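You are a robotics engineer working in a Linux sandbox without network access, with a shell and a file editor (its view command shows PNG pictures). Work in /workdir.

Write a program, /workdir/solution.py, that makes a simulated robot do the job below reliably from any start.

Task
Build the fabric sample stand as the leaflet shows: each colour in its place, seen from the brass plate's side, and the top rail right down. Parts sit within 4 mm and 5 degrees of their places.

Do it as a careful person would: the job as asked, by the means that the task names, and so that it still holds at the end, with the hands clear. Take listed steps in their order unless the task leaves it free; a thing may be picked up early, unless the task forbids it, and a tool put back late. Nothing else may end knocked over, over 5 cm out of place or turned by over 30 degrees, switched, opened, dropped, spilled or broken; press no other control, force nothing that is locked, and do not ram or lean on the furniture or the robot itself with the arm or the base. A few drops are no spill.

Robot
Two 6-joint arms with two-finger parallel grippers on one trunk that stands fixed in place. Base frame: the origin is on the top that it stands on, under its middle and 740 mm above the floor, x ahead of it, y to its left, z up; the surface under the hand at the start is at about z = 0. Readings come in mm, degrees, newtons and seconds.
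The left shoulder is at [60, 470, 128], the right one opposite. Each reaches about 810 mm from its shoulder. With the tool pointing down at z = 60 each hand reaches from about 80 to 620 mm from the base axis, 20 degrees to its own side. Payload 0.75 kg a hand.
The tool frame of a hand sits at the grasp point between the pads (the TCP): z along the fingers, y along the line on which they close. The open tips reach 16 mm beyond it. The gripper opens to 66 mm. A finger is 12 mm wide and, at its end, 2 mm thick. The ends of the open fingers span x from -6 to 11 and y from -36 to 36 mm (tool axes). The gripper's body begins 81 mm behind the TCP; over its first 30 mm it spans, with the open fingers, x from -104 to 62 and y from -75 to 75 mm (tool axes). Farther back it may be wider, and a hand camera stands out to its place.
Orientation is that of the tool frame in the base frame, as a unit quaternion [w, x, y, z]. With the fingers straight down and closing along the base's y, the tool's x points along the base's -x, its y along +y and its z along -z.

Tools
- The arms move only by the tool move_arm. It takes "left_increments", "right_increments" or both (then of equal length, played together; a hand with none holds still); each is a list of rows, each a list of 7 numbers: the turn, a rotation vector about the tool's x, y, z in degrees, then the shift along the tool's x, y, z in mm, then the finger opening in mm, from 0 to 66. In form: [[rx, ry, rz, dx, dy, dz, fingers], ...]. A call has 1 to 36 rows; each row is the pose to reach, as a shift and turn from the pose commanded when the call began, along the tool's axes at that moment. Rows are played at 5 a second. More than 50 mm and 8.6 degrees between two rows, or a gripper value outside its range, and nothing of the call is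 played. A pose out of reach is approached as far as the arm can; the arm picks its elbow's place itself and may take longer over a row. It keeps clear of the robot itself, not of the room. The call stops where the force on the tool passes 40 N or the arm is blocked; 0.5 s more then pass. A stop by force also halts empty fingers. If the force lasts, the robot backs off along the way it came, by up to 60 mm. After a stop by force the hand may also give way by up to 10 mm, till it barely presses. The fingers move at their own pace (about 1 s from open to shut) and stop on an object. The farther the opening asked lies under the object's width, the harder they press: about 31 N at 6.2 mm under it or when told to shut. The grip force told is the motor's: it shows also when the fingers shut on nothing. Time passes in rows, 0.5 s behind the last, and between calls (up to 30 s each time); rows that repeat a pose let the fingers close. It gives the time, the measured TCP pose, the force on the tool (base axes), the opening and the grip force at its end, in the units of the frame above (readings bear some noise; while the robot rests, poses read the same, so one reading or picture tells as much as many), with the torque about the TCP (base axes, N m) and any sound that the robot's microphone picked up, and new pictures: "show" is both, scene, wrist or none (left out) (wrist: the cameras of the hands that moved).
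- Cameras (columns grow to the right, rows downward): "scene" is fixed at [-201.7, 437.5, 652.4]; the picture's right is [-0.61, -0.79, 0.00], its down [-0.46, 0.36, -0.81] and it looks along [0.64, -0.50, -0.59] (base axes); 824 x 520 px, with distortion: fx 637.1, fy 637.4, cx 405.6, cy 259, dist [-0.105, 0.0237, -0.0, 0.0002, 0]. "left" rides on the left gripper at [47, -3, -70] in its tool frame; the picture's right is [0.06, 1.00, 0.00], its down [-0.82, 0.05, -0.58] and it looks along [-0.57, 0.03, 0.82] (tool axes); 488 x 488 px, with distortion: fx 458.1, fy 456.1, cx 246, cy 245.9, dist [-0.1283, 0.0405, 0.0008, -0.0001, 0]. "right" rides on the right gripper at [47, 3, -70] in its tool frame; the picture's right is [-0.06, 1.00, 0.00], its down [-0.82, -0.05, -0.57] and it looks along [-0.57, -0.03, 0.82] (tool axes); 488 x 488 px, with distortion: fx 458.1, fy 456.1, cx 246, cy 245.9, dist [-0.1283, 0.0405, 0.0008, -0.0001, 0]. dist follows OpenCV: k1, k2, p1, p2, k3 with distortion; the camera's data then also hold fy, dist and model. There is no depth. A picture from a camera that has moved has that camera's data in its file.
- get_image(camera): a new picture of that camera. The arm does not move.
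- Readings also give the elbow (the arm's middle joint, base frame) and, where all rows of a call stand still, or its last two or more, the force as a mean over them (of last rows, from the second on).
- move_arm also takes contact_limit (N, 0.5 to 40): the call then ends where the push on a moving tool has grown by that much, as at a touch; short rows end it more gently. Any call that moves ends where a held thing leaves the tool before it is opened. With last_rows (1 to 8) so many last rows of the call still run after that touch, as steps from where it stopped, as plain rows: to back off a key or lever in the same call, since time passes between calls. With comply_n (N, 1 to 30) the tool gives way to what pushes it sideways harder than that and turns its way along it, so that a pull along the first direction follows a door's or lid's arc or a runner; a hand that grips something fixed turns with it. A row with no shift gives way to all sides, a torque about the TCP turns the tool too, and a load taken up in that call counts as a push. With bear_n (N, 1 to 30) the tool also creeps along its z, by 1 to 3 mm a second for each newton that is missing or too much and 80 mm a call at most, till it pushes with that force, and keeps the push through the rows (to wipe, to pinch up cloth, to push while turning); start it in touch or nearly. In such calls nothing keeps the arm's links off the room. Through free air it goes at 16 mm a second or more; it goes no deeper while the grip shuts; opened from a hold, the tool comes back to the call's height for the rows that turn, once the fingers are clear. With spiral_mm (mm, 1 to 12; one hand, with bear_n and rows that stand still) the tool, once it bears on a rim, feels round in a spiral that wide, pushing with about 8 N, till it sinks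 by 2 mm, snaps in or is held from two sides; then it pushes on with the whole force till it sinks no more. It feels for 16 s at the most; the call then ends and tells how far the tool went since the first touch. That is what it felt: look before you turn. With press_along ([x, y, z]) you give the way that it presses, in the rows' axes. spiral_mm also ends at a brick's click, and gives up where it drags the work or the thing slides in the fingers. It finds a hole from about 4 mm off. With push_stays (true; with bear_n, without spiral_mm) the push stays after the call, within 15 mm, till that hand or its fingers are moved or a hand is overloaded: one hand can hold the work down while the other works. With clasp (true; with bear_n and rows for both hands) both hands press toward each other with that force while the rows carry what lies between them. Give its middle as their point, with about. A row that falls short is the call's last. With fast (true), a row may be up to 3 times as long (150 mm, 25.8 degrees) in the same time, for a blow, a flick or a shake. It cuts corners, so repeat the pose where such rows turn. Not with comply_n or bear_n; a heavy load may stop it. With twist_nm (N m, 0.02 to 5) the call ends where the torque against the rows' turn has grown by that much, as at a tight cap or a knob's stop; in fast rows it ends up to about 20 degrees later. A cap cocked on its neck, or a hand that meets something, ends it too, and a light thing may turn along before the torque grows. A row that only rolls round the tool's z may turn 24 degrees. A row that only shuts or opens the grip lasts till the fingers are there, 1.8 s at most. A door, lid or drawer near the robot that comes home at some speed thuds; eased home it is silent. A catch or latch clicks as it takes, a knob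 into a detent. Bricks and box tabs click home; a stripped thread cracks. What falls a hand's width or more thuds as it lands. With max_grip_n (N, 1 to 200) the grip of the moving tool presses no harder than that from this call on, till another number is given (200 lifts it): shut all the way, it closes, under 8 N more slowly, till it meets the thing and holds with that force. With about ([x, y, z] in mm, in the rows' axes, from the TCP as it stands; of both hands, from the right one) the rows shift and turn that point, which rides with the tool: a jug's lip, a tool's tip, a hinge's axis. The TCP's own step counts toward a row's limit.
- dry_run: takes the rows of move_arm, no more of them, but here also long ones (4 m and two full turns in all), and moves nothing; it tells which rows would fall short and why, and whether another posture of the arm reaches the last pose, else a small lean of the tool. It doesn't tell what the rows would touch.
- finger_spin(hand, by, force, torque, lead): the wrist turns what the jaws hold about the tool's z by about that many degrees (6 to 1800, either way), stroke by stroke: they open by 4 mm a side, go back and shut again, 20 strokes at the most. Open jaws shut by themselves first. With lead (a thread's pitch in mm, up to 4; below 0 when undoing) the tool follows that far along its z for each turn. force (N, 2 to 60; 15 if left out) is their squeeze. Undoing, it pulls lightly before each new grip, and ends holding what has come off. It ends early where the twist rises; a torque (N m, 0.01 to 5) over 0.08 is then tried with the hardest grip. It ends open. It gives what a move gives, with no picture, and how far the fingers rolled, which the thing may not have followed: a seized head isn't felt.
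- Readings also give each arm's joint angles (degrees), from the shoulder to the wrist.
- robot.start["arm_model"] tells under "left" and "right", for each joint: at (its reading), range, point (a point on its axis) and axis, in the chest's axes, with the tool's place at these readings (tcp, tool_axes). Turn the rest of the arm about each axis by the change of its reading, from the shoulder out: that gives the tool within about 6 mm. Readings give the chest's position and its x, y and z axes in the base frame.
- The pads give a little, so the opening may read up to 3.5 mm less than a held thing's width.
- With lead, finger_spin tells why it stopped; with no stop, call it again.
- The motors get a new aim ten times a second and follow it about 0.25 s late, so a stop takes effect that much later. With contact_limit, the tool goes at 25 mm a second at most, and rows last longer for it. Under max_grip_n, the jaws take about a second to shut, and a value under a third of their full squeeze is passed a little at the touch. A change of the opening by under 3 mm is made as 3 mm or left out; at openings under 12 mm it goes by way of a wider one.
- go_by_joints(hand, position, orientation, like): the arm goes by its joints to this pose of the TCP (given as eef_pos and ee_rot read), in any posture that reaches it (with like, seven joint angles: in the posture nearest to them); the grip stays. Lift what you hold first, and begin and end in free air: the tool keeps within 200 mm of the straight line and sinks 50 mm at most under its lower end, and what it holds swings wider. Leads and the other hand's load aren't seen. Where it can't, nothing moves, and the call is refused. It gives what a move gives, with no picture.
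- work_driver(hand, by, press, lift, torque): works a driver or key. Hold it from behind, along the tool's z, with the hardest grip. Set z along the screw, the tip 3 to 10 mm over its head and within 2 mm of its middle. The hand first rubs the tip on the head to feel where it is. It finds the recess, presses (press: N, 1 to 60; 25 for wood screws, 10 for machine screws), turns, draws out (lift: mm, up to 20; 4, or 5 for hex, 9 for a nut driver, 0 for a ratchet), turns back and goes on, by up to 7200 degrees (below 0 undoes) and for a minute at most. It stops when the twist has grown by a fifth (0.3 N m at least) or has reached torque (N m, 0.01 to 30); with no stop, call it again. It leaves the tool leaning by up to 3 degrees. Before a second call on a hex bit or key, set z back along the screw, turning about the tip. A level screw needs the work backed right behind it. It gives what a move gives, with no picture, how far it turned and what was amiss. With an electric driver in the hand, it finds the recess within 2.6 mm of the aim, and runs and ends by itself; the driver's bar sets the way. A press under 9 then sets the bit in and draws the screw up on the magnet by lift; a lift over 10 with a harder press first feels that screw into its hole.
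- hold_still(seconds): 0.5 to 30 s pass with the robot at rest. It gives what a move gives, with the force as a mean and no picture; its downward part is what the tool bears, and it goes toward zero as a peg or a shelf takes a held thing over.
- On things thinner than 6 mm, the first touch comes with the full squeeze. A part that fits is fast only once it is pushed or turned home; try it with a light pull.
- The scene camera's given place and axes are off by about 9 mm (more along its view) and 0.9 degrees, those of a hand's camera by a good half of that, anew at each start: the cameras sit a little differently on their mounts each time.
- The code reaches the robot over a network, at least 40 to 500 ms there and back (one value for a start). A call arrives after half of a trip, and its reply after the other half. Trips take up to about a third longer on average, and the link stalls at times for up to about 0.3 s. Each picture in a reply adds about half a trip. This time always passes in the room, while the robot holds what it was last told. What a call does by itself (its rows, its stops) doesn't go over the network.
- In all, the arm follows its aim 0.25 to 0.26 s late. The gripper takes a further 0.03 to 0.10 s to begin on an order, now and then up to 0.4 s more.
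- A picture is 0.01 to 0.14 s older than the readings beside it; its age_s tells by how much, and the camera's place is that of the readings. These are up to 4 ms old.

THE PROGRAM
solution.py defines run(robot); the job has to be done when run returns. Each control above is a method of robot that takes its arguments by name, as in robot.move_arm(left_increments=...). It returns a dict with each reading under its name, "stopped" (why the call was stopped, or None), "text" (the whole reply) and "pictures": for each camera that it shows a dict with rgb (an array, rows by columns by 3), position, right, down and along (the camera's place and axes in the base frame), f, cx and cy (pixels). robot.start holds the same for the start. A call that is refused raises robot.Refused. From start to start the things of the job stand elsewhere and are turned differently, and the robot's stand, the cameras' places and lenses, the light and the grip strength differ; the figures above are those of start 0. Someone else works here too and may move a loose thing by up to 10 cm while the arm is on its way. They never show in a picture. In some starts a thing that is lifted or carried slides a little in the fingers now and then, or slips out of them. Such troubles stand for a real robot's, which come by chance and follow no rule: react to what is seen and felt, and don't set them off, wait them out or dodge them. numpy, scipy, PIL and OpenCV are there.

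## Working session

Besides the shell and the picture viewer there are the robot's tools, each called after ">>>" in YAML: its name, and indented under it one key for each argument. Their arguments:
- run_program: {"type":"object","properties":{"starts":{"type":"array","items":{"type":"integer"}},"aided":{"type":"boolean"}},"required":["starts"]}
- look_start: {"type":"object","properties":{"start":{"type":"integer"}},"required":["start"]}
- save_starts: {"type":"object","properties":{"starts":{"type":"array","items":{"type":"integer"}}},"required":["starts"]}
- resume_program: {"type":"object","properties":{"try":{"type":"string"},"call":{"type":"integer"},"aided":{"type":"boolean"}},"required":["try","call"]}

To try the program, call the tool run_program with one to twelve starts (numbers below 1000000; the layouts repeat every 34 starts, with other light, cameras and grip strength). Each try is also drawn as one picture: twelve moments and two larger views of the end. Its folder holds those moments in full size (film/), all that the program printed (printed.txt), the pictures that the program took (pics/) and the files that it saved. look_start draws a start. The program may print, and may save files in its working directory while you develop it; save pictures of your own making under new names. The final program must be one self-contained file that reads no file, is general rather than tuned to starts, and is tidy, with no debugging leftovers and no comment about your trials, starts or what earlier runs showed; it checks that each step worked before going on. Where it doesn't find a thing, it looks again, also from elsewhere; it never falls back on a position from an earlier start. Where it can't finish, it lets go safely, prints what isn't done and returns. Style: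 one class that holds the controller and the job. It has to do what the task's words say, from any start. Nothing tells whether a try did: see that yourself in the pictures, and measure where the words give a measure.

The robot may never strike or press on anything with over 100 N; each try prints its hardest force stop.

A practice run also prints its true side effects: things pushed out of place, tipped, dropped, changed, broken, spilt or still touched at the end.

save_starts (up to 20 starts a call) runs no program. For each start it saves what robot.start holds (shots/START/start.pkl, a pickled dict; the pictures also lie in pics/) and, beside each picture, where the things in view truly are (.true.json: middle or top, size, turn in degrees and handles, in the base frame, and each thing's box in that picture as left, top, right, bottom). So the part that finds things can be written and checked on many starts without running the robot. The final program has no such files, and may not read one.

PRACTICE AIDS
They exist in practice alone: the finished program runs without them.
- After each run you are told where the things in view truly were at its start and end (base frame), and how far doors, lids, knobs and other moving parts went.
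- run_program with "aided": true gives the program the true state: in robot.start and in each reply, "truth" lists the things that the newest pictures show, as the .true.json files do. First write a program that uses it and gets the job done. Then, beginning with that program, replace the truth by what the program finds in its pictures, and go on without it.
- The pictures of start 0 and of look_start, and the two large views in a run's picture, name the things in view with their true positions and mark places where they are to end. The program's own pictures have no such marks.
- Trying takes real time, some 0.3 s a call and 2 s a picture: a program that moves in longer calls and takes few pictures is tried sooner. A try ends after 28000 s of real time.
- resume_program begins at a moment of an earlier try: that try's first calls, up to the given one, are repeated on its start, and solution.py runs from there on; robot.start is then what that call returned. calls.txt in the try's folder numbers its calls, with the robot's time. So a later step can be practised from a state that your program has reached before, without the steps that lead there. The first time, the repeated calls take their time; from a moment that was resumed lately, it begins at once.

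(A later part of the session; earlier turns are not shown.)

View /workdir/dev/a.png

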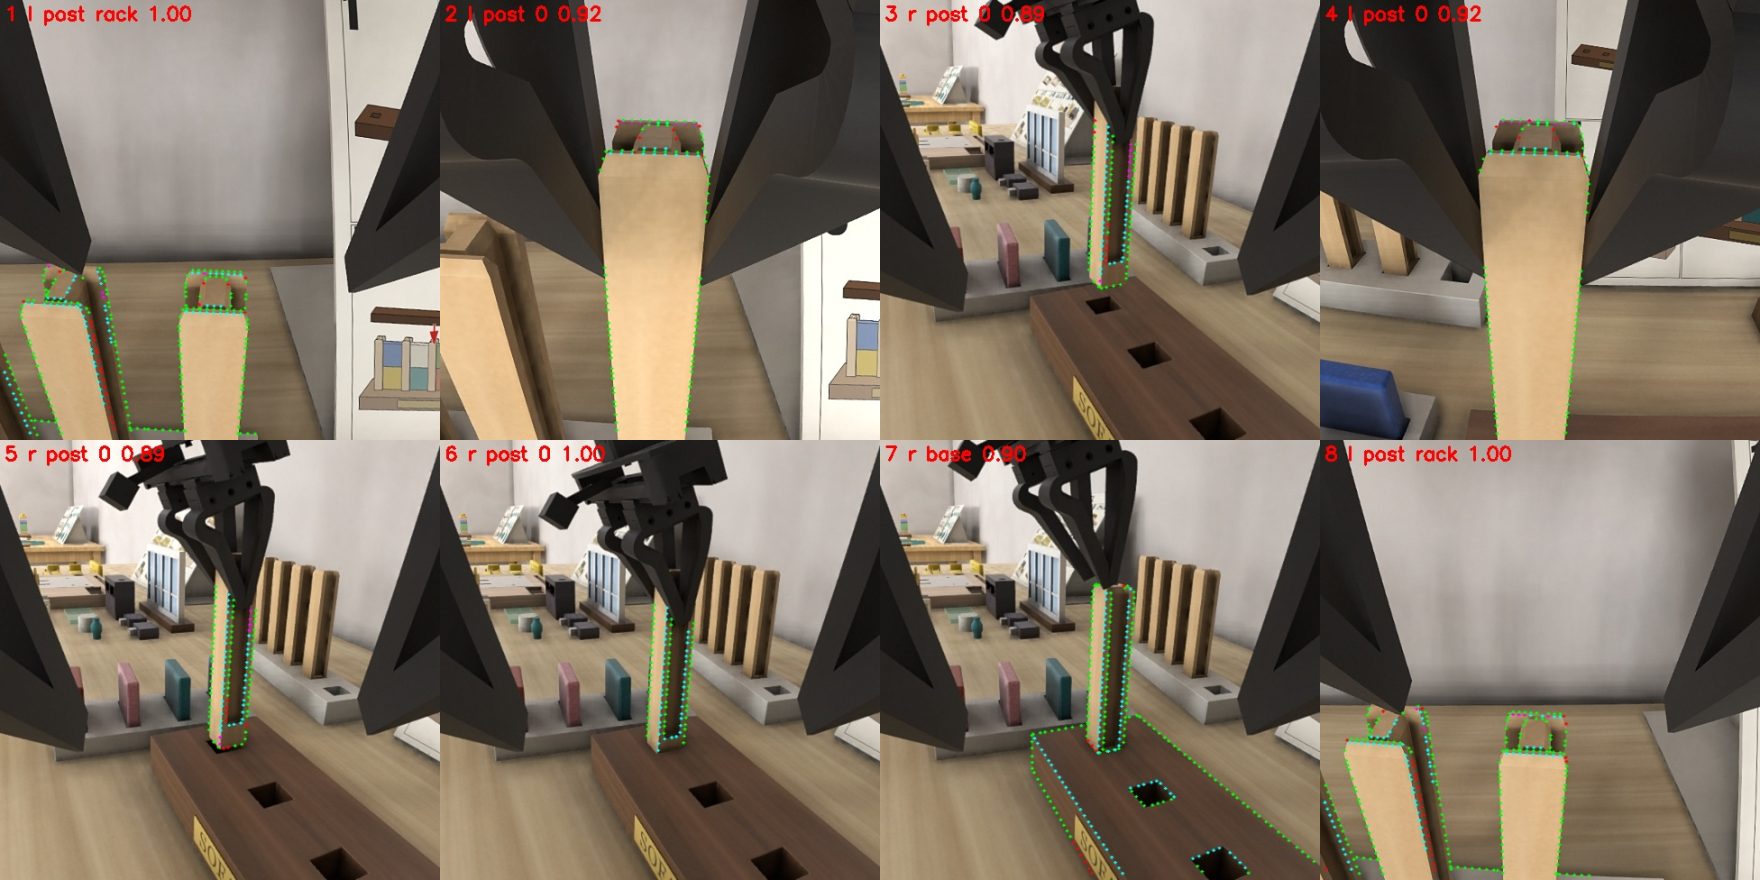

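```bash
cd /workdir && ls -la . src dev runs | head -100 && cat src/a_head.py
```

```text
.:
total 84
drwxr-xr-x  9 agent agent  4096 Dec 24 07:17 .
drwxr-xr-x 22 root  root   4096 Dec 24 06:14 ..
drwxr-xr-x  2 agent agent  4096 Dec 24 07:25 __pycache__
drwxr-xr-x  2 agent agent  4096 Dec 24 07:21 dev
drwxr-xr-x  2 agent agent  4096 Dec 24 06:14 pics
drwxr-xr-x 22 agent agent  4096 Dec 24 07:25 runs
drwxr-xr-x 36 agent agent  4096 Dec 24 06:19 shots
-rw-r--r--  1 agent agent 46713 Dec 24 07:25 solution.py
drwxr-xr-x  2 agent agent  4096 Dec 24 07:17 src
drwxr-xr-x  3 agent agent  4096 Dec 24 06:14 start0

dev:
total 37836
drwxr-xr-x 2 agent agent    4096 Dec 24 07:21 .
drwxr-xr-x 9 agent agent    4096 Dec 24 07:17 ..
-rw-r--r-- 1 agent agent 2505796 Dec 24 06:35 006_start0.png
-rw-r--r-- 1 agent agent 2643609 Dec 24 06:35 006_start3.png
-rw-r--r-- 1 agent agent 1902405 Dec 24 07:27 a.png
-rw-r--r-- 1 agent agent 2470047 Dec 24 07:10 b.png
-rw-r--r-- 1 agent agent    1018 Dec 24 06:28 bases.py
-rw-r--r-- 1 agent agent  681593 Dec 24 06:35 cal_006_start0.pkl
-rw-r--r-- 1 agent agent  681521 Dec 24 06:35 cal_006_start3.pkl
-rw-r--r-- 1 agent agent    2559 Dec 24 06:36 calib_ba.py
-rw-r--r-- 1 agent agent    4200 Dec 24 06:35 calib_fit.py
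-rw-r--r-- 1 agent agent    2774 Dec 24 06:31 calib_run.py
-rw-r--r-- 1 agent agent   40576 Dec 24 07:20 core_cat.py
-rw-r--r-- 1 agent agent     297 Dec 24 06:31 fake.py
-rw-r--r-- 1 agent agent    3525 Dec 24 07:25 harness.py
-rw-r--r-- 1 agent agent    1523 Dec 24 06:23 kin.py
-rw-r--r-- 1 agent agent    1684 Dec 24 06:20 lib0.py
-rw-r--r-- 1 agent agent     655 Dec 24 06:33 logsheet.py
-rw-r--r-- 1 agent agent 4003565 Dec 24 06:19 m0.png
-rw-r--r-- 1 agent agent 4003887 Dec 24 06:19 m12.png
-rw-r--r-- 1 agent agent 4016549 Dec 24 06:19 m18.png
-rw-r--r-- 1 agent agent 3934602 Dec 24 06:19 m24.png
-rw-r--r-- 1 agent agent 2651695 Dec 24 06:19 m30.png
-rw-r--r-- 1 agent agent 3754896 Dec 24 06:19 m6.png
-rwxr-xr-x 1 agent agent     311 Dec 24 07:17 mk.sh
-rw-r--r-- 1 agent agent     750 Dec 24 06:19 mont.py
-rw-r--r-- 1 agent agent     935 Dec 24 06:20 mont2.py
-rw-r--r-- 1 agent agent    4255 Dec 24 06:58 mot0.py
-rw-r--r-- 1 agent agent    1721 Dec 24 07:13 off.py
-rw-r--r-- 1 agent agent     785 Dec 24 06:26 plot.py
-rw-r--r-- 1 agent agent     192 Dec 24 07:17 s1.py
-rw-r--r-- 1 agent agent    2555 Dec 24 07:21 s2.py
-rw-r--r-- 1 agent agent     790 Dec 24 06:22 sheet.py
-rw-r--r-- 1 agent agent     323 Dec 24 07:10 show.py
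-rw-r--r-- 1 agent agent     868 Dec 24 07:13 t1.py
-rw-r--r-- 1 agent agent    1700 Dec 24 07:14 t2.py
-rw-r--r-- 1 agent agent    2438 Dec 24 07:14 t3.py
-rw-r--r-- 1 agent agent     707 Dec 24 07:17 t4.py
-rw-r--r-- 1 agent agent    1388 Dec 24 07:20 t5.py
-rw-r--r-- 1 agent agent 3111617 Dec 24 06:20 top_a.png
-rw-r--r-- 1 agent agent 2188154 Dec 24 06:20 top_b.png
-rw-r--r-- 1 agent agent    1625 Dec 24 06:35 vis0.py
-rw-r--r-- 1 agent agent     404 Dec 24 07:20 vs.py

runs:
total 88
drwxr-xr-x 22 agent agent 4096 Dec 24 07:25 .
drwxr-xr-x  9 agent agent 4096 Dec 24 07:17 ..
drwxr-xr-x  3 agent agent 4096 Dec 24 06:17 002_start1
drwxr-xr-x  4 agent agent 4096 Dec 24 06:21 004_start0
drwxr-xr-x  4 agent agent 4096 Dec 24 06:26 005_start0
drwxr-xr-x  4 agent agent 4096 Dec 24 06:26 005_start3
drwxr-xr-x  4 agent agent 4096 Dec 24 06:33 006_start0
drwxr-xr-x  4 agent agent 4096 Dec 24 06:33 006_start3
drwxr-xr-x  4 agent agent 4096 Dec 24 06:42 007_start0
drwxr-xr-x  4 agent agent 4096 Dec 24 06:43 008_start0
drwxr-xr-x  4 agent agent 4096 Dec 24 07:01 009_start3
drwxr-xr-x  4 agent agent 4096 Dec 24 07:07 010_start3
drwxr-xr-x  4 agent agent 4096 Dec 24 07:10 011_start0
drwxr-xr-x  4 agent agent 4096 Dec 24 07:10 011_start13
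drwxr-xr-x  4 agent agent 4096 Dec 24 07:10 011_start19
drwxr-xr-x  4 agent agent 4096 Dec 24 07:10 011_start26
drwxr-xr-x  4 agent agent 4096 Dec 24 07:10 011_start32
drwxr-xr-x  4 agent agent 4096 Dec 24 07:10 011_start7
drwxr-xr-x  5 agent agent 4096 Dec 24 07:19 012_start0
drwxr-xr-x  5 agent agent 4096 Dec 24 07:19 012_start3
drwxr-xr-x  4 agent agent 4096 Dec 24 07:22 013_start3
drwxr-xr-x  5 agent agent 4096 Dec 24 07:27 014_start3

src:
total 60
drwxr-xr-x 2 agent agent  4096 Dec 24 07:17 .
drwxr-xr-x 9 agent agent  4096 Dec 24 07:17 ..
-rw-r--r-- 1 agent agent 11165 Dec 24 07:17 a_head.py
-rw-r--r-- 1 agent agent  4895 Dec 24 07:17 b_model.py
-rw-r--r-- 1 agent agent 10881 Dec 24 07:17 c_vision.py
-rw-r--r-- 1 agent agent  8533 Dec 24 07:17 d_motion.py
-rw-r--r-- 1 agent agent  5102 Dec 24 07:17 e_survey.py
"""Builds the fabric sample stand: five posts, two rows of tiles and the top rail.

Lengths are in mm and angles in degrees; a pose is a 4 x 4 matrix. The program keeps a model
of the scene as a tree of poses (arms, hand cameras, parts). A Kalman filter fits the edges of
that model to the hand cameras' pictures, which locates the parts and calibrates the arms.
"""
import itertools
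import math
from types import SimpleNamespace

import cv2
import numpy as np
from numpy.linalg import inv, norm
from scipy.linalg import block_diag
from scipy.spatial import ConvexHull
from scipy.spatial.transform import Rotation

# The arms: shoulder place, link lengths, and the joint ranges that the program uses.
SIDE = {"left": 1, "right": -1}
OTHER = {"left": "right", "right": "left"}
SHOULDER = (60.0, 470.0, 128.0)
UPPER_ARM, FOREARM, HAND = (59.55, 300.0), 300.0, 199.7
REACH = 592.0
LOWEST = np.array([-170, -95, 15, -165, 8, -168])
HIGHEST = np.array([170, 65, 170, 165, 122, 168])

# How far each joint's command must lie from where the joint is to stop, coming from above or from below.
LEADS = ((-0.12, -1.6, -0.8, -0.15, -0.3, -0.15), (0.12, -0.2, 0.15, 0.15, 0.05, 0.15))
OPEN = 66.0

# The leaflet: the colours from left to right as seen from the brass plate, bottom row first.
ROWS = (("yellow", "teal", "red", "black"), ("blue", "white", "green", "pink"))
PITCH = 68.0
RACK_PITCH = 48.0
BASE_TOP = 34.0
SOCKET_FLOOR = 12.0
POST_HEIGHT = 146.0
TILE_SIDE = 57.0

# Colours relative to the table's wood, as logarithms of red, green and blue.
TINT = {
    "dark wood": (-0.33, -0.43, -0.39), "grey": (0.07, 0.14, 0.29), "light wood": (0.15, 0.1, 0.05),
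}


def shift(x=0.0, y=0.0, z=0.0):
    pose = np.eye(4)
    pose[:3, 3] = x, y, z
    return pose


def turn(axis, degrees):
    """The pose turned about axis 0, 1 or 2."""
    c, s = math.cos(math.radians(degrees)), math.sin(math.radians(degrees))
    i, j = (axis + 1) % 3, (axis + 2) % 3
    pose = np.eye(4)
    pose[i, i], pose[i, j], pose[j, i], pose[j, j] = c, -s, s, c
    return pose


def down(heading=0.0, lean=0.0):
    """The tool pointing down and leaning toward this heading, with its camera on the low side."""
    return turn(2, heading) @ turn(1, 180 - lean)


def frame(six):
    """The pose with this shift and rotation vector."""
    pose = shift(*six[:3])
    pose[:3, :3] = cv2.Rodrigues(np.radians(np.asarray(six[3:], float)))[0]
    return pose


def coords(pose):
    """The shift and rotation vector of a pose."""
    return np.r_[pose[:3, 3], Rotation.from_matrix(pose[:3, :3]).as_rotvec(degrees=True)]


def put(pose, points):
    return points @ pose[:3, :3].T + pose[:3, 3]


def unit(vectors):
    return vectors / np.maximum(norm(vectors, axis=-1, keepdims=True), 1e-9)


def slope(function, at, step=1e-3):
    value = function(at)
    return np.stack([(function(at + d) - value) / step for d in np.eye(len(at)) * step], -1)


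def links(hand, q):
    """The frames of the six joints, the last of them at the grasp point."""
    s = -SIDE[hand]
    waist = shift(*np.multiply(SHOULDER, (1, -s, 1))) @ turn(2, s * q[0])
    shoulder = waist @ turn(1, q[1])
    elbow = shoulder @ shift(UPPER_ARM[0], 0, UPPER_ARM[1]) @ turn(1, q[2])
    forearm = elbow @ shift(z=FOREARM) @ turn(2, s * q[3])
    wrist = forearm @ turn(1, q[4])
    return waist, shoulder, elbow, forearm, wrist, wrist @ shift(z=HAND) @ turn(2, s * q[5])


def forward(hand, q):
    return links(hand, q)[5]


def inverse(hand, pose, reach=REACH):
    """The joint angles for a tool pose, or None if it is out of range."""
    s = -SIDE[hand]
    wrist = pose[:3, 3] - HAND * pose[:3, 2] - np.multiply(SHOULDER, (1, -s, 1))
    far, upper = norm(wrist), math.hypot(*UPPER_ARM)
    if not 120 < far < reach:
        return None
    bend = math.degrees(math.atan2(*UPPER_ARM))
    heading = math.degrees(math.atan2(wrist[1], wrist[0]))
    q1 = math.degrees(math.atan2(math.hypot(*wrist[:2]), wrist[2])
                      - math.acos((upper ** 2 + far ** 2 - FOREARM ** 2) / (2 * upper * far))) - bend
    q2 = 180 + bend - math.degrees(math.acos((upper ** 2 + FOREARM ** 2 - far ** 2) / (2 * upper * FOREARM)))
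    r = (turn(2, heading) @ turn(1, q1 + q2))[:3, :3].T @ pose[:3, :3]
    q3, q5 = s * np.degrees(np.arctan2((r[1, 2], r[2, 1]), (r[0, 2], -r[2, 0])))
    q = np.array([s * heading, q1, q2, q3, math.degrees(math.acos(np.clip(r[2, 2], -1, 1))), q5])
    return q if (q > LOWEST).all() and (q < HIGHEST).all() else None


def slab(x, y, z):
    """The corners of a box; each argument is a range, a half width, or for z a single height."""
    spans = [v if np.ndim(v) else (-v, v) for v in (x, y)]
    return np.array(list(itertools.product(*spans, np.atleast_1d(z))), float)


def mirrored(corners, axis):
    return [corners, corners * np.where(np.arange(3) == axis, -1, 1)]


def solid(pieces, rounding=0.0, step=2.0):
    """A shape made of convex pieces: their planes, and samples along its outward edges."""
    planes, edges = [], []
    for corners in pieces:
        faces = np.unique(ConvexHull(corners).equations.round(5), axis=0)
        planes.append(faces)
        on = np.abs(corners @ faces[:, :3].T + faces[:, 3]) < 0.01
        for i, j in itertools.combinations(range(len(faces)), 2):
            ends = corners[on[:, i] & on[:, j]]
            if len(ends) > 1:
                along = unit(np.cross(faces[i, :3], faces[j, :3]))
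                a, b = ends[np.argsort(ends @ along)[[0, -1]]]
                count = max(1, round(norm(b - a) / step))
                edges += [(a + (b - a) * (k + 0.5) / count, along, faces[i, :3], faces[j, :3]) for k in range(count)]
    most = max(map(len, planes))
    planes = np.array([np.pad(p, ((0, most - len(p)), (0, 0)), "edge") for p in planes])
    points, along, one, two = np.swapaxes(edges, 0, 1)
    cos = (one * two).sum(1, keepdims=True)
    bare = np.ones(len(points), bool)
    for a, b in ((one, two), (two, one)):
        bare &= clearance(planes, points + 0.2 * a - 0.3 * unit(b - cos * a)) > 0
    planes[..., 3] -= rounding
    corners = np.vstack(pieces)
    skin = np.vstack([corners, (points + rounding * (one + two))[bare][::math.ceil(8 / step)]])
    return SimpleNamespace(planes=planes, points=points[bare], along=along[bare], step=step, rounding=rounding, skin=skin,
                           faces=np.stack([one, two], 1)[bare], sharp=cos[bare, 0] < 0.5,
                           low=corners.min(0) - rounding, high=corners.max(0) + rounding)


def clearance(planes, points):
    """About how far each point lies outside a shape; below zero inside it."""
    return (planes[..., :3] @ points.T + planes[..., 3:]).max(1).min(0)


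def shadowed(planes, points, eye, slack):
    """Whether the shape, grown by slack, lies between each point and the eye."""
    near = planes[..., :3] @ points.T + planes[..., 3:] - slack
    drop = near - (planes[..., :3] @ eye + planes[..., 3] - slack)[..., None]
    cross = near / np.where(np.abs(drop) < 1e-9, 1e-9, drop)
    enter = np.where(drop > -1e-9, cross, 0).max(1).clip(0)
    leave = np.where(drop > -1e-9, 1, cross).min(1).clip(None, 1)
    return (enter < leave).any(0)


def camera_pose(picture):
    pose = shift(*picture["position"])
    pose[:3, :3] = Rotation.from_matrix(np.c_[picture["right"], picture["down"], picture["along"]]).as_matrix()
    return pose


def project(view, points):
    """The pixels of points that are given in the camera's frame."""
    k1, k2, p1, p2 = view.dist[:4]
    depth = np.maximum(points[..., 2], 1)
    x, y = points[..., 0] / depth, points[..., 1] / depth
    r = np.minimum(x * x + y * y, 1.5)
    gain = 1 + k1 * r + k2 * r * r
    return np.stack([x * gain + 2 * p1 * x * y + p2 * (r + 2 * x * x),
                     y * gain + 2 * p2 * x * y + p1 * (r + 2 * y * y)], -1) * view.focus + view.centre


def pick(image, pixels, *layer):
    """The image's values at these pixels; outside of it, those of its border."""
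    rows, columns = image.shape[len(layer):][:2]
    index = (pixels + 0.5).astype(int)
    return image[(*layer, index[..., 1].clip(0, rows - 1), index[..., 0].clip(0, columns - 1))]


def shades(logs):
    """Brightness and two weighted colour differences from logarithms of red, green and blue."""
    return np.asarray(logs, np.float32) @ np.float32([[1 / 3, 3, 0], [1 / 3, -3, 2], [1 / 3, 0, -2]])


def separation(movers, poses, fixed, far=40.0):
    """For each pose of some moving shapes, their least distance from fixed shapes and the table."""
    least = np.full(len(poses), far)
    for shape, local in movers:
        places = poses @ local
        least = np.minimum(least, (shape.skin @ places[:, 2, :3].T + places[:, 2, 3]).min(0))
        for other, pose in fixed:
            into = inv(pose) @ places
            centres = into[:, :3, :3] @ (shape.low + shape.high) / 2 + into[:, :3, 3]
            apart = norm(np.maximum(other.low - centres, centres - other.high).clip(0), axis=1)
            near = np.flatnonzero(apart < norm(shape.high - shape.low) / 2 + far)
            for probe, body, moves in ((shape, other, into[near]), (other, shape, inv(into[near]))):
                points = probe.skin @ moves[:, :3, :3].transpose(0, 2, 1) + moves[:, None, :3, 3]
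                index = np.nonzero(((points > body.low - far) & (points < body.high + far)).all(-1))
                np.minimum.at(least, near[index[0]], clearance(body.planes, points[index]))
    return least


def make_shapes():
    """The parts stand on z = 0 with their row along y; the hand's pieces are in tool axes."""
    walls = [-170, *np.add.outer(PITCH * np.arange(-2, 3), (-10.4, 10.4)).ravel(), 170]
    base = mirrored(slab((11.4, 50), 170, (0, BASE_TOP)), 0)
    base += [slab(11.4, span, (SOCKET_FLOOR, BASE_TOP)) for span in np.reshape(walls, (-1, 2))]
    base += [slab(11.4, 170, (0, SOCKET_FLOOR))]
    flange = np.vstack([slab((7, 11), 10, (20, POST_HEIGHT - 4)), slab((8.5, 10), 8.8, POST_HEIGHT)])
    web = np.vstack([slab(7, 5, (20, POST_HEIGHT - 6)), slab(7, 3, POST_HEIGHT)])
    foot = np.vstack([slab(11, 10, (2, 20)), slab(10, 9, 0)])
    finger = np.vstack([slab((-4, 6), (0, 2), 16), slab((-26, 26), (4, 25), -44), slab(21, (7, 27), -81)])
    palm = [slab((-27, 23), 75, (-102, -81)), slab((-38, 30), 32, (-230, -102)), slab((23, 60), 13, (-88, -64)),
            slab((-110, -27), 25, (-140, -90))]
    leaflet = np.vstack([slab((190, 390), (-300, 135), 0), slab((320, 390), (-300, 135), 270)])
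    return {
        "base": solid(base),
        "post": solid([*mirrored(flange, 0), web, foot]),
        "tile": solid([slab(4, TILE_SIDE / 2 - 2, (2, TILE_SIDE - 2))], rounding=2),
        "rail": solid([slab(17, 153, (0, 20))]),
        "post rack": solid([slab(30, 120, (0, 28))]),
        "tile rack": solid([slab(95, 39, (0, 20))]),
        "finger": solid([finger], step=5),
        "palm": solid(palm, step=10),
        "link": solid([slab(42, 42, (-30, FOREARM + 30))], step=25),
        "robot": solid([slab(55, 55, (0, 900)), *mirrored(slab((-40, 160), (370, 570), (0, 60)), 1)], step=40),
        "backdrop": solid([leaflet, slab((375, 400), 900, (0, 900))], step=20),
    }
```

```bash
cd /workdir && cat src/b_model.py src/c_vision.py
```

```text
class StandBuilder:
    """The controller and the job."""

    def __init__(self, robot):
        self.robot = robot
        self.random = np.random.default_rng(0)
        self.shapes = make_shapes()
        self.nodes, self.arms = {}, {}
        self.state, self.spread = np.zeros(0), np.zeros((0, 0))
        for hand in SIDE:
            picture = robot.start["pictures"][hand]
            lens = SimpleNamespace(eye=hand + " eye", dist=picture["dist"], size=np.array(picture["rgb"].shape[1::-1]),
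                                   focus=np.array([picture["f"], picture["fy"]]),
                                   centre=np.array([picture["cx"], picture["cy"]]))
            self.arms[hand] = SimpleNamespace(q=None, aim=None, gap=OPEN, opening=OPEN, lens=lens, synced=False,
                                              leads=np.array(LEADS), way=np.ones(6, int))
            self.attach(hand + " arm", None, None, (1, 1, 1, 2.5, 2, 3.5))
            self.attach(hand, hand + " arm", np.eye(4), np.zeros(6))
        self.read(robot.start)
        for hand in SIDE:
            mount = inv(self.pose(hand)) @ camera_pose(robot.start["pictures"][hand])
            self.attach(hand + " eye", hand, mount, (5, 5, 7, 0.5, 0.5, 0.5))

    # ------------------------------------------------------------------ the model of the scene

    def attach(self, name, parent, local, sigma, kind=None):
        """Puts a thing into the model, or anew: at a pose in its parent's frame, this uncertain."""
        if name not in self.nodes:
            self.nodes[name] = SimpleNamespace(slot=slice(len(self.state), len(self.state) + 6), kind=kind)
            self.state, self.spread = np.r_[self.state, np.zeros(6)], block_diag(self.spread, np.zeros((6, 6)))
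        node = self.nodes[name]
        node.parent, node.local = parent, local
        self.state[node.slot] = self.spread[node.slot] = self.spread[:, node.slot] = 0
        self.spread[node.slot, node.slot] = np.diag(np.square(sigma))

    def pose(self, name):
        """The estimated pose of a thing in the base frame."""
        if name is None:
            return np.eye(4)
        node = self.nodes[name]
        if node.local is None:
            hand = name.split()[0]
            return forward(hand, self.joints(hand))
        return self.pose(node.parent) @ node.local @ frame(self.state[node.slot])

    def twists(self, name):
        """How each entry of the state moves a thing: velocity at the origin, and spin."""
        if name is None:
            return np.zeros((6, len(self.state)))
        node = self.nodes[name]
        result = self.twists(node.parent)
        if node.local is None:
            hand = name.split()[0]
            joints = np.array(links(hand, self.joints(hand)))
            axes = np.where(np.array([1, 0, 0, 1, 0, 1])[:, None], -SIDE[hand] * joints[:, :3, 2], joints[:, :3, 1])
            spins = np.radians(axes)
            result[:, node.slot] = np.c_[np.cross(joints[:, :3, 3], spins), spins].T
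        else:
            pose = self.pose(name)
            axes, spins = pose[:3, :3].T, np.radians(pose[:3, :3].T)
            result[:, node.slot] = np.block([[axes, 0 * axes], [np.cross(pose[:3, 3], spins), spins]]).T
        return result

    def joints(self, hand):
        """The estimated true joint angles."""
        return self.arms[hand].q + self.state[self.nodes[hand + " arm"].slot]

    def hand_bodies(self, pose, opening):
        finger = self.shapes["finger"]
        sides = [np.diag([1, side, 1, 1]) @ shift(y=opening / 2) for side in (1, -1)]
        return [(self.shapes["palm"], pose)] + [(finger, pose @ side) for side in sides]

    def parts(self):
        return [name for name, node in self.nodes.items() if node.kind]

    def shape(self, name):
        return self.shapes[self.nodes[name].kind]

    def read(self, reply):
        """Takes in a reply. The readings of the tool and its camera sharpen the joint angles."""
        for hand, arm in self.arms.items():
            tool = shift(*reply[hand + "_eef_pos"])
            tool[:3, :3] = Rotation.from_quat(np.roll(reply[hand + "_ee_rot"], -1)).as_matrix()
            weights = np.array([0.4, 0.4, 0.4, 1, 1, 1])
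            if hand in reply.get("pictures", {}) and hand + " eye" in self.nodes:
                tool = camera_pose(reply["pictures"][hand]) @ inv(self.nodes[hand + " eye"].local)
                weights = np.array([0.4, 0.4, 0.4, 4, 4, 4])

            def misfit(q):
                return coords(inv(tool) @ forward(hand, q)) * weights

            q = np.delete(reply[hand + "_joint angles"], 2)
            rates = slope(misfit, q)
            arm.q = q - np.linalg.solve(rates.T @ rates + np.eye(6), rates.T @ misfit(q))
            arm.opening = reply[hand + "_opening"]
            self.attach(hand, hand + " arm", np.eye(4), (0.3, 0.3, 0.3, 0.07, 0.07, 0.07))
        return reply

    # ------------------------------------------------------------------ seeing

    def view(self, hand):
        """A new picture of a hand's camera, with its edges sorted by direction."""
        still = {hand + "_increments": [[0, 0, 0, 0, 0, 0, self.arms[hand].gap]]}
        picture = self.read(self.robot.move_arm(**still, show="wrist"))["pictures"][hand]
        smooth = cv2.GaussianBlur(picture["rgb"].astype(np.float32), (0, 0), 0.6)
        image = shades(np.log(smooth + 25))
        soft = cv2.GaussianBlur(image, (0, 0), 1.0)
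        dx, dy = cv2.Sobel(soft, -1, 1, 0) / 8, cv2.Sobel(soft, -1, 0, 1) / 8
        tensor = (dx * dx - dy * dy).sum(-1) + 2j * (dx * dy).sum(-1)
        gradient = np.sqrt(tensor) * 4000
        edges = cv2.Canny(np.int16(gradient.real), np.int16(gradient.imag), 45, 90, L2gradient=True) > 0
        gaps = [cv2.distanceTransform(np.uint8(~edges | (np.cos(np.angle(tensor) - k * np.pi / 4) < 0.75)),
                                      cv2.DIST_L2, 3) for k in range(8)]
        return SimpleNamespace(**vars(self.arms[hand].lens), image=image, gaps=np.array(gaps),
                               colours=cv2.GaussianBlur(image, (0, 0), 1.5))

    def visible(self, view, points, margin=4):
        """Which points lie in the picture with nothing of the model in front of them."""
        eye = self.pose(view.eye)
        inside = put(inv(eye), points)
        pixels = project(view, inside)
        clear = (inside[:, 2] > 30) & (pixels > margin).all(1) & (pixels < view.size - 1 - margin).all(1)
        bodies = [(self.shape(name), self.pose(name), -0.4) for name in self.parts()]
        for hand, arm in self.arms.items():
            palm, *fingers = self.hand_bodies(self.pose(hand), arm.opening)
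            bodies += [(*body, 1.5) for body in fingers + [palm] * (view.eye != hand + " eye")]
        for shape, pose, slack in bodies:
            back = inv(pose)
            clear[clear] = ~shadowed(shape.planes, put(back, points[clear]), put(back, eye[:3, 3]),
                                     slack - shape.rounding / 2)
        return clear

    def outline(self, view, names):
        """Samples on the visible edges of these things, some pixels apart."""
        eye, rows = self.pose(view.eye), []
        for owner, name in enumerate(names):
            shape, pose = self.shape(name), self.pose(name)
            sight = put(inv(pose), eye[:3, 3]) - shape.points
            facing = np.einsum("nfk,nk->nf", shape.faces, unit(sight))
            rim = (facing.max(1) > 0) & (facing.min(1) <= 0)
            crease = (facing.min(1) > 0.25) & shape.sharp & (shape.rounding == 0)
            across = np.cross(shape.along, unit(sight))
            spacing = shape.step * norm(across, axis=1) * view.focus[0] / norm(sight, axis=1)
            across = unit(across) * np.sign((across * shape.faces.sum(1)).sum(1, keepdims=True))
            keep = (rim | crease) & (np.diff(np.floor(np.cumsum(spacing) / 7), prepend=0) > 0)
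            points = shape.points + shape.rounding * across
            rows.append(np.c_[points, shape.along, put(pose, points), rim, np.full(len(rim), owner)][keep])
        rows = np.vstack(rows)
        rows = rows[self.visible(view, rows[:, 6:9])]
        return SimpleNamespace(names=names, local=rows[:, :3], along=rows[:, 3:6], rim=rows[:, 9] > 0,
                               owner=rows[:, 10].astype(int))

    def linearise(self, view, samples):
        """The samples' pixels and normals, and how the state moves them along those normals."""
        back = inv(self.pose(view.eye))
        poses = np.array([self.pose(name) for name in samples.names])[samples.owner]
        points = np.einsum("nij,nj->ni", poses[:, :3, :3], samples.local) + poses[:, :3, 3]
        pixels = project(view, put(back, points))
        flow = np.stack([project(view, put(back, points + d)) - pixels for d in np.eye(3) * 0.01], -1) / 0.01
        normals = unit(np.einsum("nij,njk,nk->ni", flow, poses[:, :3, :3], samples.along))[:, ::-1] * (1, -1)
        push = np.einsum("ni,nij->nj", normals, flow)
        wrench = np.c_[push, np.cross(points, push)]
        rates, own = np.zeros((len(points), len(self.state))), self.twists(view.eye)
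        for owner, name in enumerate(samples.names):
            rates[samples.owner == owner] = wrench[samples.owner == owner] @ (self.twists(name) - own)
        return points, pixels, normals, rates

    def snap(self, view, samples):
        """Brings the model near to the picture's edges by a random search within its uncertainty."""
        points, _, normals, rates = self.linearise(view, samples)
        doubt = math.sqrt(np.percentile(((rates @ self.spread) * rates).sum(1), 80))
        if doubt < 2.5:
            return
        moves = self.twists(samples.names[0]) - self.twists(view.eye)
        values, vectors = np.linalg.eigh(moves @ self.spread @ moves.T)
        values = np.maximum(values, 1e-12)
        modes = (vectors * np.sqrt(values)).T
        some = slice(None, None, len(points) // 150 + 1)
        back = inv(self.pose(view.eye))
        flows = (modes[:, None, :3] + np.cross(modes[:, None, 3:], points[some])) @ back[:3, :3].T
        points = put(back, points[some])
        layers = np.round(np.arctan2(normals[some, 1], normals[some, 0]) * 8 / np.pi).astype(int) % 8
        tries = self.random.normal(0, 1.2, (4000, 6))
        for cap in np.geomspace(np.clip(doubt / 2, 4, 12), 2.5, 6):
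            gaps = pick(view.gaps, project(view, points + np.tensordot(tries, flows, 1)), layers)
            cost = np.minimum(gaps / cap, 1).mean(1) + 0.004 * (tries ** 2).sum(1)
            best = tries[np.argsort(cost)[:40]]
            a, b, c = best[self.random.integers(40, size=(3, 800))]
            tries = np.vstack([best, a + (b - c) * self.random.uniform(0.1, 0.6, (800, 1))])
        self.state = self.state + self.spread @ moves.T @ (vectors / np.sqrt(values)) @ best[0]

    def edges_near(self, view, pixels, normals, reach):
        """The sharp edge nearest to each sample along its normal: its pixel, and whether there is one."""
        steps = np.arange(-reach - 4, reach + 4.1, 0.5)
        lines = pixels[:, None] + steps[:, None] * normals[:, None]
        sideways = normals[:, None, ::-1] * (1, -1)
        profile = np.mean([cv2.remap(view.image, np.float32(lines + k * sideways), None, cv2.INTER_LINEAR,
                                     borderMode=cv2.BORDER_REPLICATE) for k in (-3, -1.5, 0, 1.5, 3)], 0)
        narrow, wide = profile[:, 8:-4] - profile[:, 4:-8], profile[:, 12:] - profile[:, :-12]
        strength = ((narrow - wide / 3) * unit(narrow)).sum(-1)
        before, here, after = strength[:, :-2], strength[:, 1:-1], strength[:, 2:]
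        offsets = steps[7:-7] + 0.25 * (before - after) / np.minimum(before - 2 * here + after, -1e-6)
        merit = np.where((here > before) & (here >= after) & (here > 0.018),
                         np.sqrt(here.clip(0)) * np.exp(-(steps[7:-7] / reach) ** 2), 0)
        choice = np.arange(len(pixels)), merit.argmax(1)
        found = merit[choice] > 0
        return pixels + (offsets[choice] * found)[:, None] * normals, found

    def fit(self, view, names, least=0.5):
        """Updates the model from a picture of these things; tells for each the share of its outline found.

        The update is dropped if less than the least share of all their outlines is found.
        """
        prior, shares = self.state.copy(), dict.fromkeys(names, 0.0)
        samples = self.outline(view, names)
        if len(samples.owner) < 12:
            return shares
        self.snap(view, samples)
        samples = self.outline(view, names)
        if len(samples.owner) < 12:
            self.state = prior
            return shares
        for reach in (6, 4, 3, 2):
            _, pixels, normals, rates = self.linearise(view, samples)
            targets, found = self.edges_near(view, pixels, normals, reach)
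            start, gaps = self.state, ((targets - pixels) * normals).sum(1)
            for _ in range(3):
                misses = gaps - rates @ (self.state - start)
                weighted = rates.T * (found / (1 + (2.5 * misses / reach) ** 2) ** 2)
                gain = np.linalg.solve(np.eye(len(prior)) + self.spread @ weighted @ rates, self.spread)
                self.state = prior + gain @ (weighted @ (gaps + rates @ (start - prior)))
        good = found & (np.abs(gaps - rates @ (self.state - start)) < 1.0)
        if good[samples.rim].sum() < least * samples.rim.sum():
            self.state = prior
            return shares
        self.spread = (gain + gain.T) / 2
        for owner, name in enumerate(names):
            mine = samples.rim & (samples.owner == owner)
            shares[name] = good[mine].sum() / max(mine.sum(), 8)
        return shares

    def sweep(self, view, kind, tint, rest, around, radius, yaws):
        """The likeliest poses of a thing that lies on the table, by the colour step along its outline."""
        shape, eye = self.shapes[kind], self.pose(view.eye)
        corners = put(rest, slab(*np.c_[shape.low, shape.high]))
        low, high = corners.min(0), corners.max(0)
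        counts = np.clip((high - low)[1::-1] / 22, 4, 9).astype(int)
        rim, out = [], []
        for axis, side in itertools.product((0, 1), (0, 1)):
            for share in (np.arange(counts[axis]) + 0.5) / counts[axis]:
                rim.append(np.r_[low[:2] + (high - low)[:2] * np.roll((side, share), axis), high[2]])
                out.append(np.eye(3)[axis] * (2 * side - 1))
        step = shades(TINT[tint])
        weights = np.float32([0.5, 1, 1]) / norm(step * (0.5, 1, 1))
        grid = np.mgrid[-radius:radius + 1:5, -radius:radius + 1:5, 0:1].reshape(3, -1).T + np.r_[around[:2], 0]
        grid = grid[self.visible(view, grid, -60)].astype(np.float32)
        back, found = inv(eye).astype(np.float32), []
        for yaw in yaws:
            spin = turn(2, yaw).astype(np.float32)
            points, normals = grid[:, None] + put(spin, np.float32(rim)), put(spin, np.float32(out))
            outside = points + 5 * normals
            outside[..., 2] *= ((eye[:3, 3] - points) * normals).sum(-1) < 0
            inner, outer = (project(view, put(back, p)) for p in (points - 4 * normals, outside))
            miss = (pick(view.colours, inner) - pick(view.colours, outer) - step) * weights
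            seen = (outer > 0).all(-1) & (outer < view.size).all(-1)
            score = (np.exp(-2 * (miss ** 2).sum(-1)) * seen).mean(1)
            found += [(score[i], shift(*grid[i]) @ turn(2, yaw) @ rest) for i in np.argsort(-score)[:3]]
        best = []
        for score, pose in sorted(found, key=lambda entry: -entry[0]):
            if all(np.abs(coords(inv(pose) @ other)).max() > 14 for _, other in best):
                best.append((score, pose))
        return best[:3]
```

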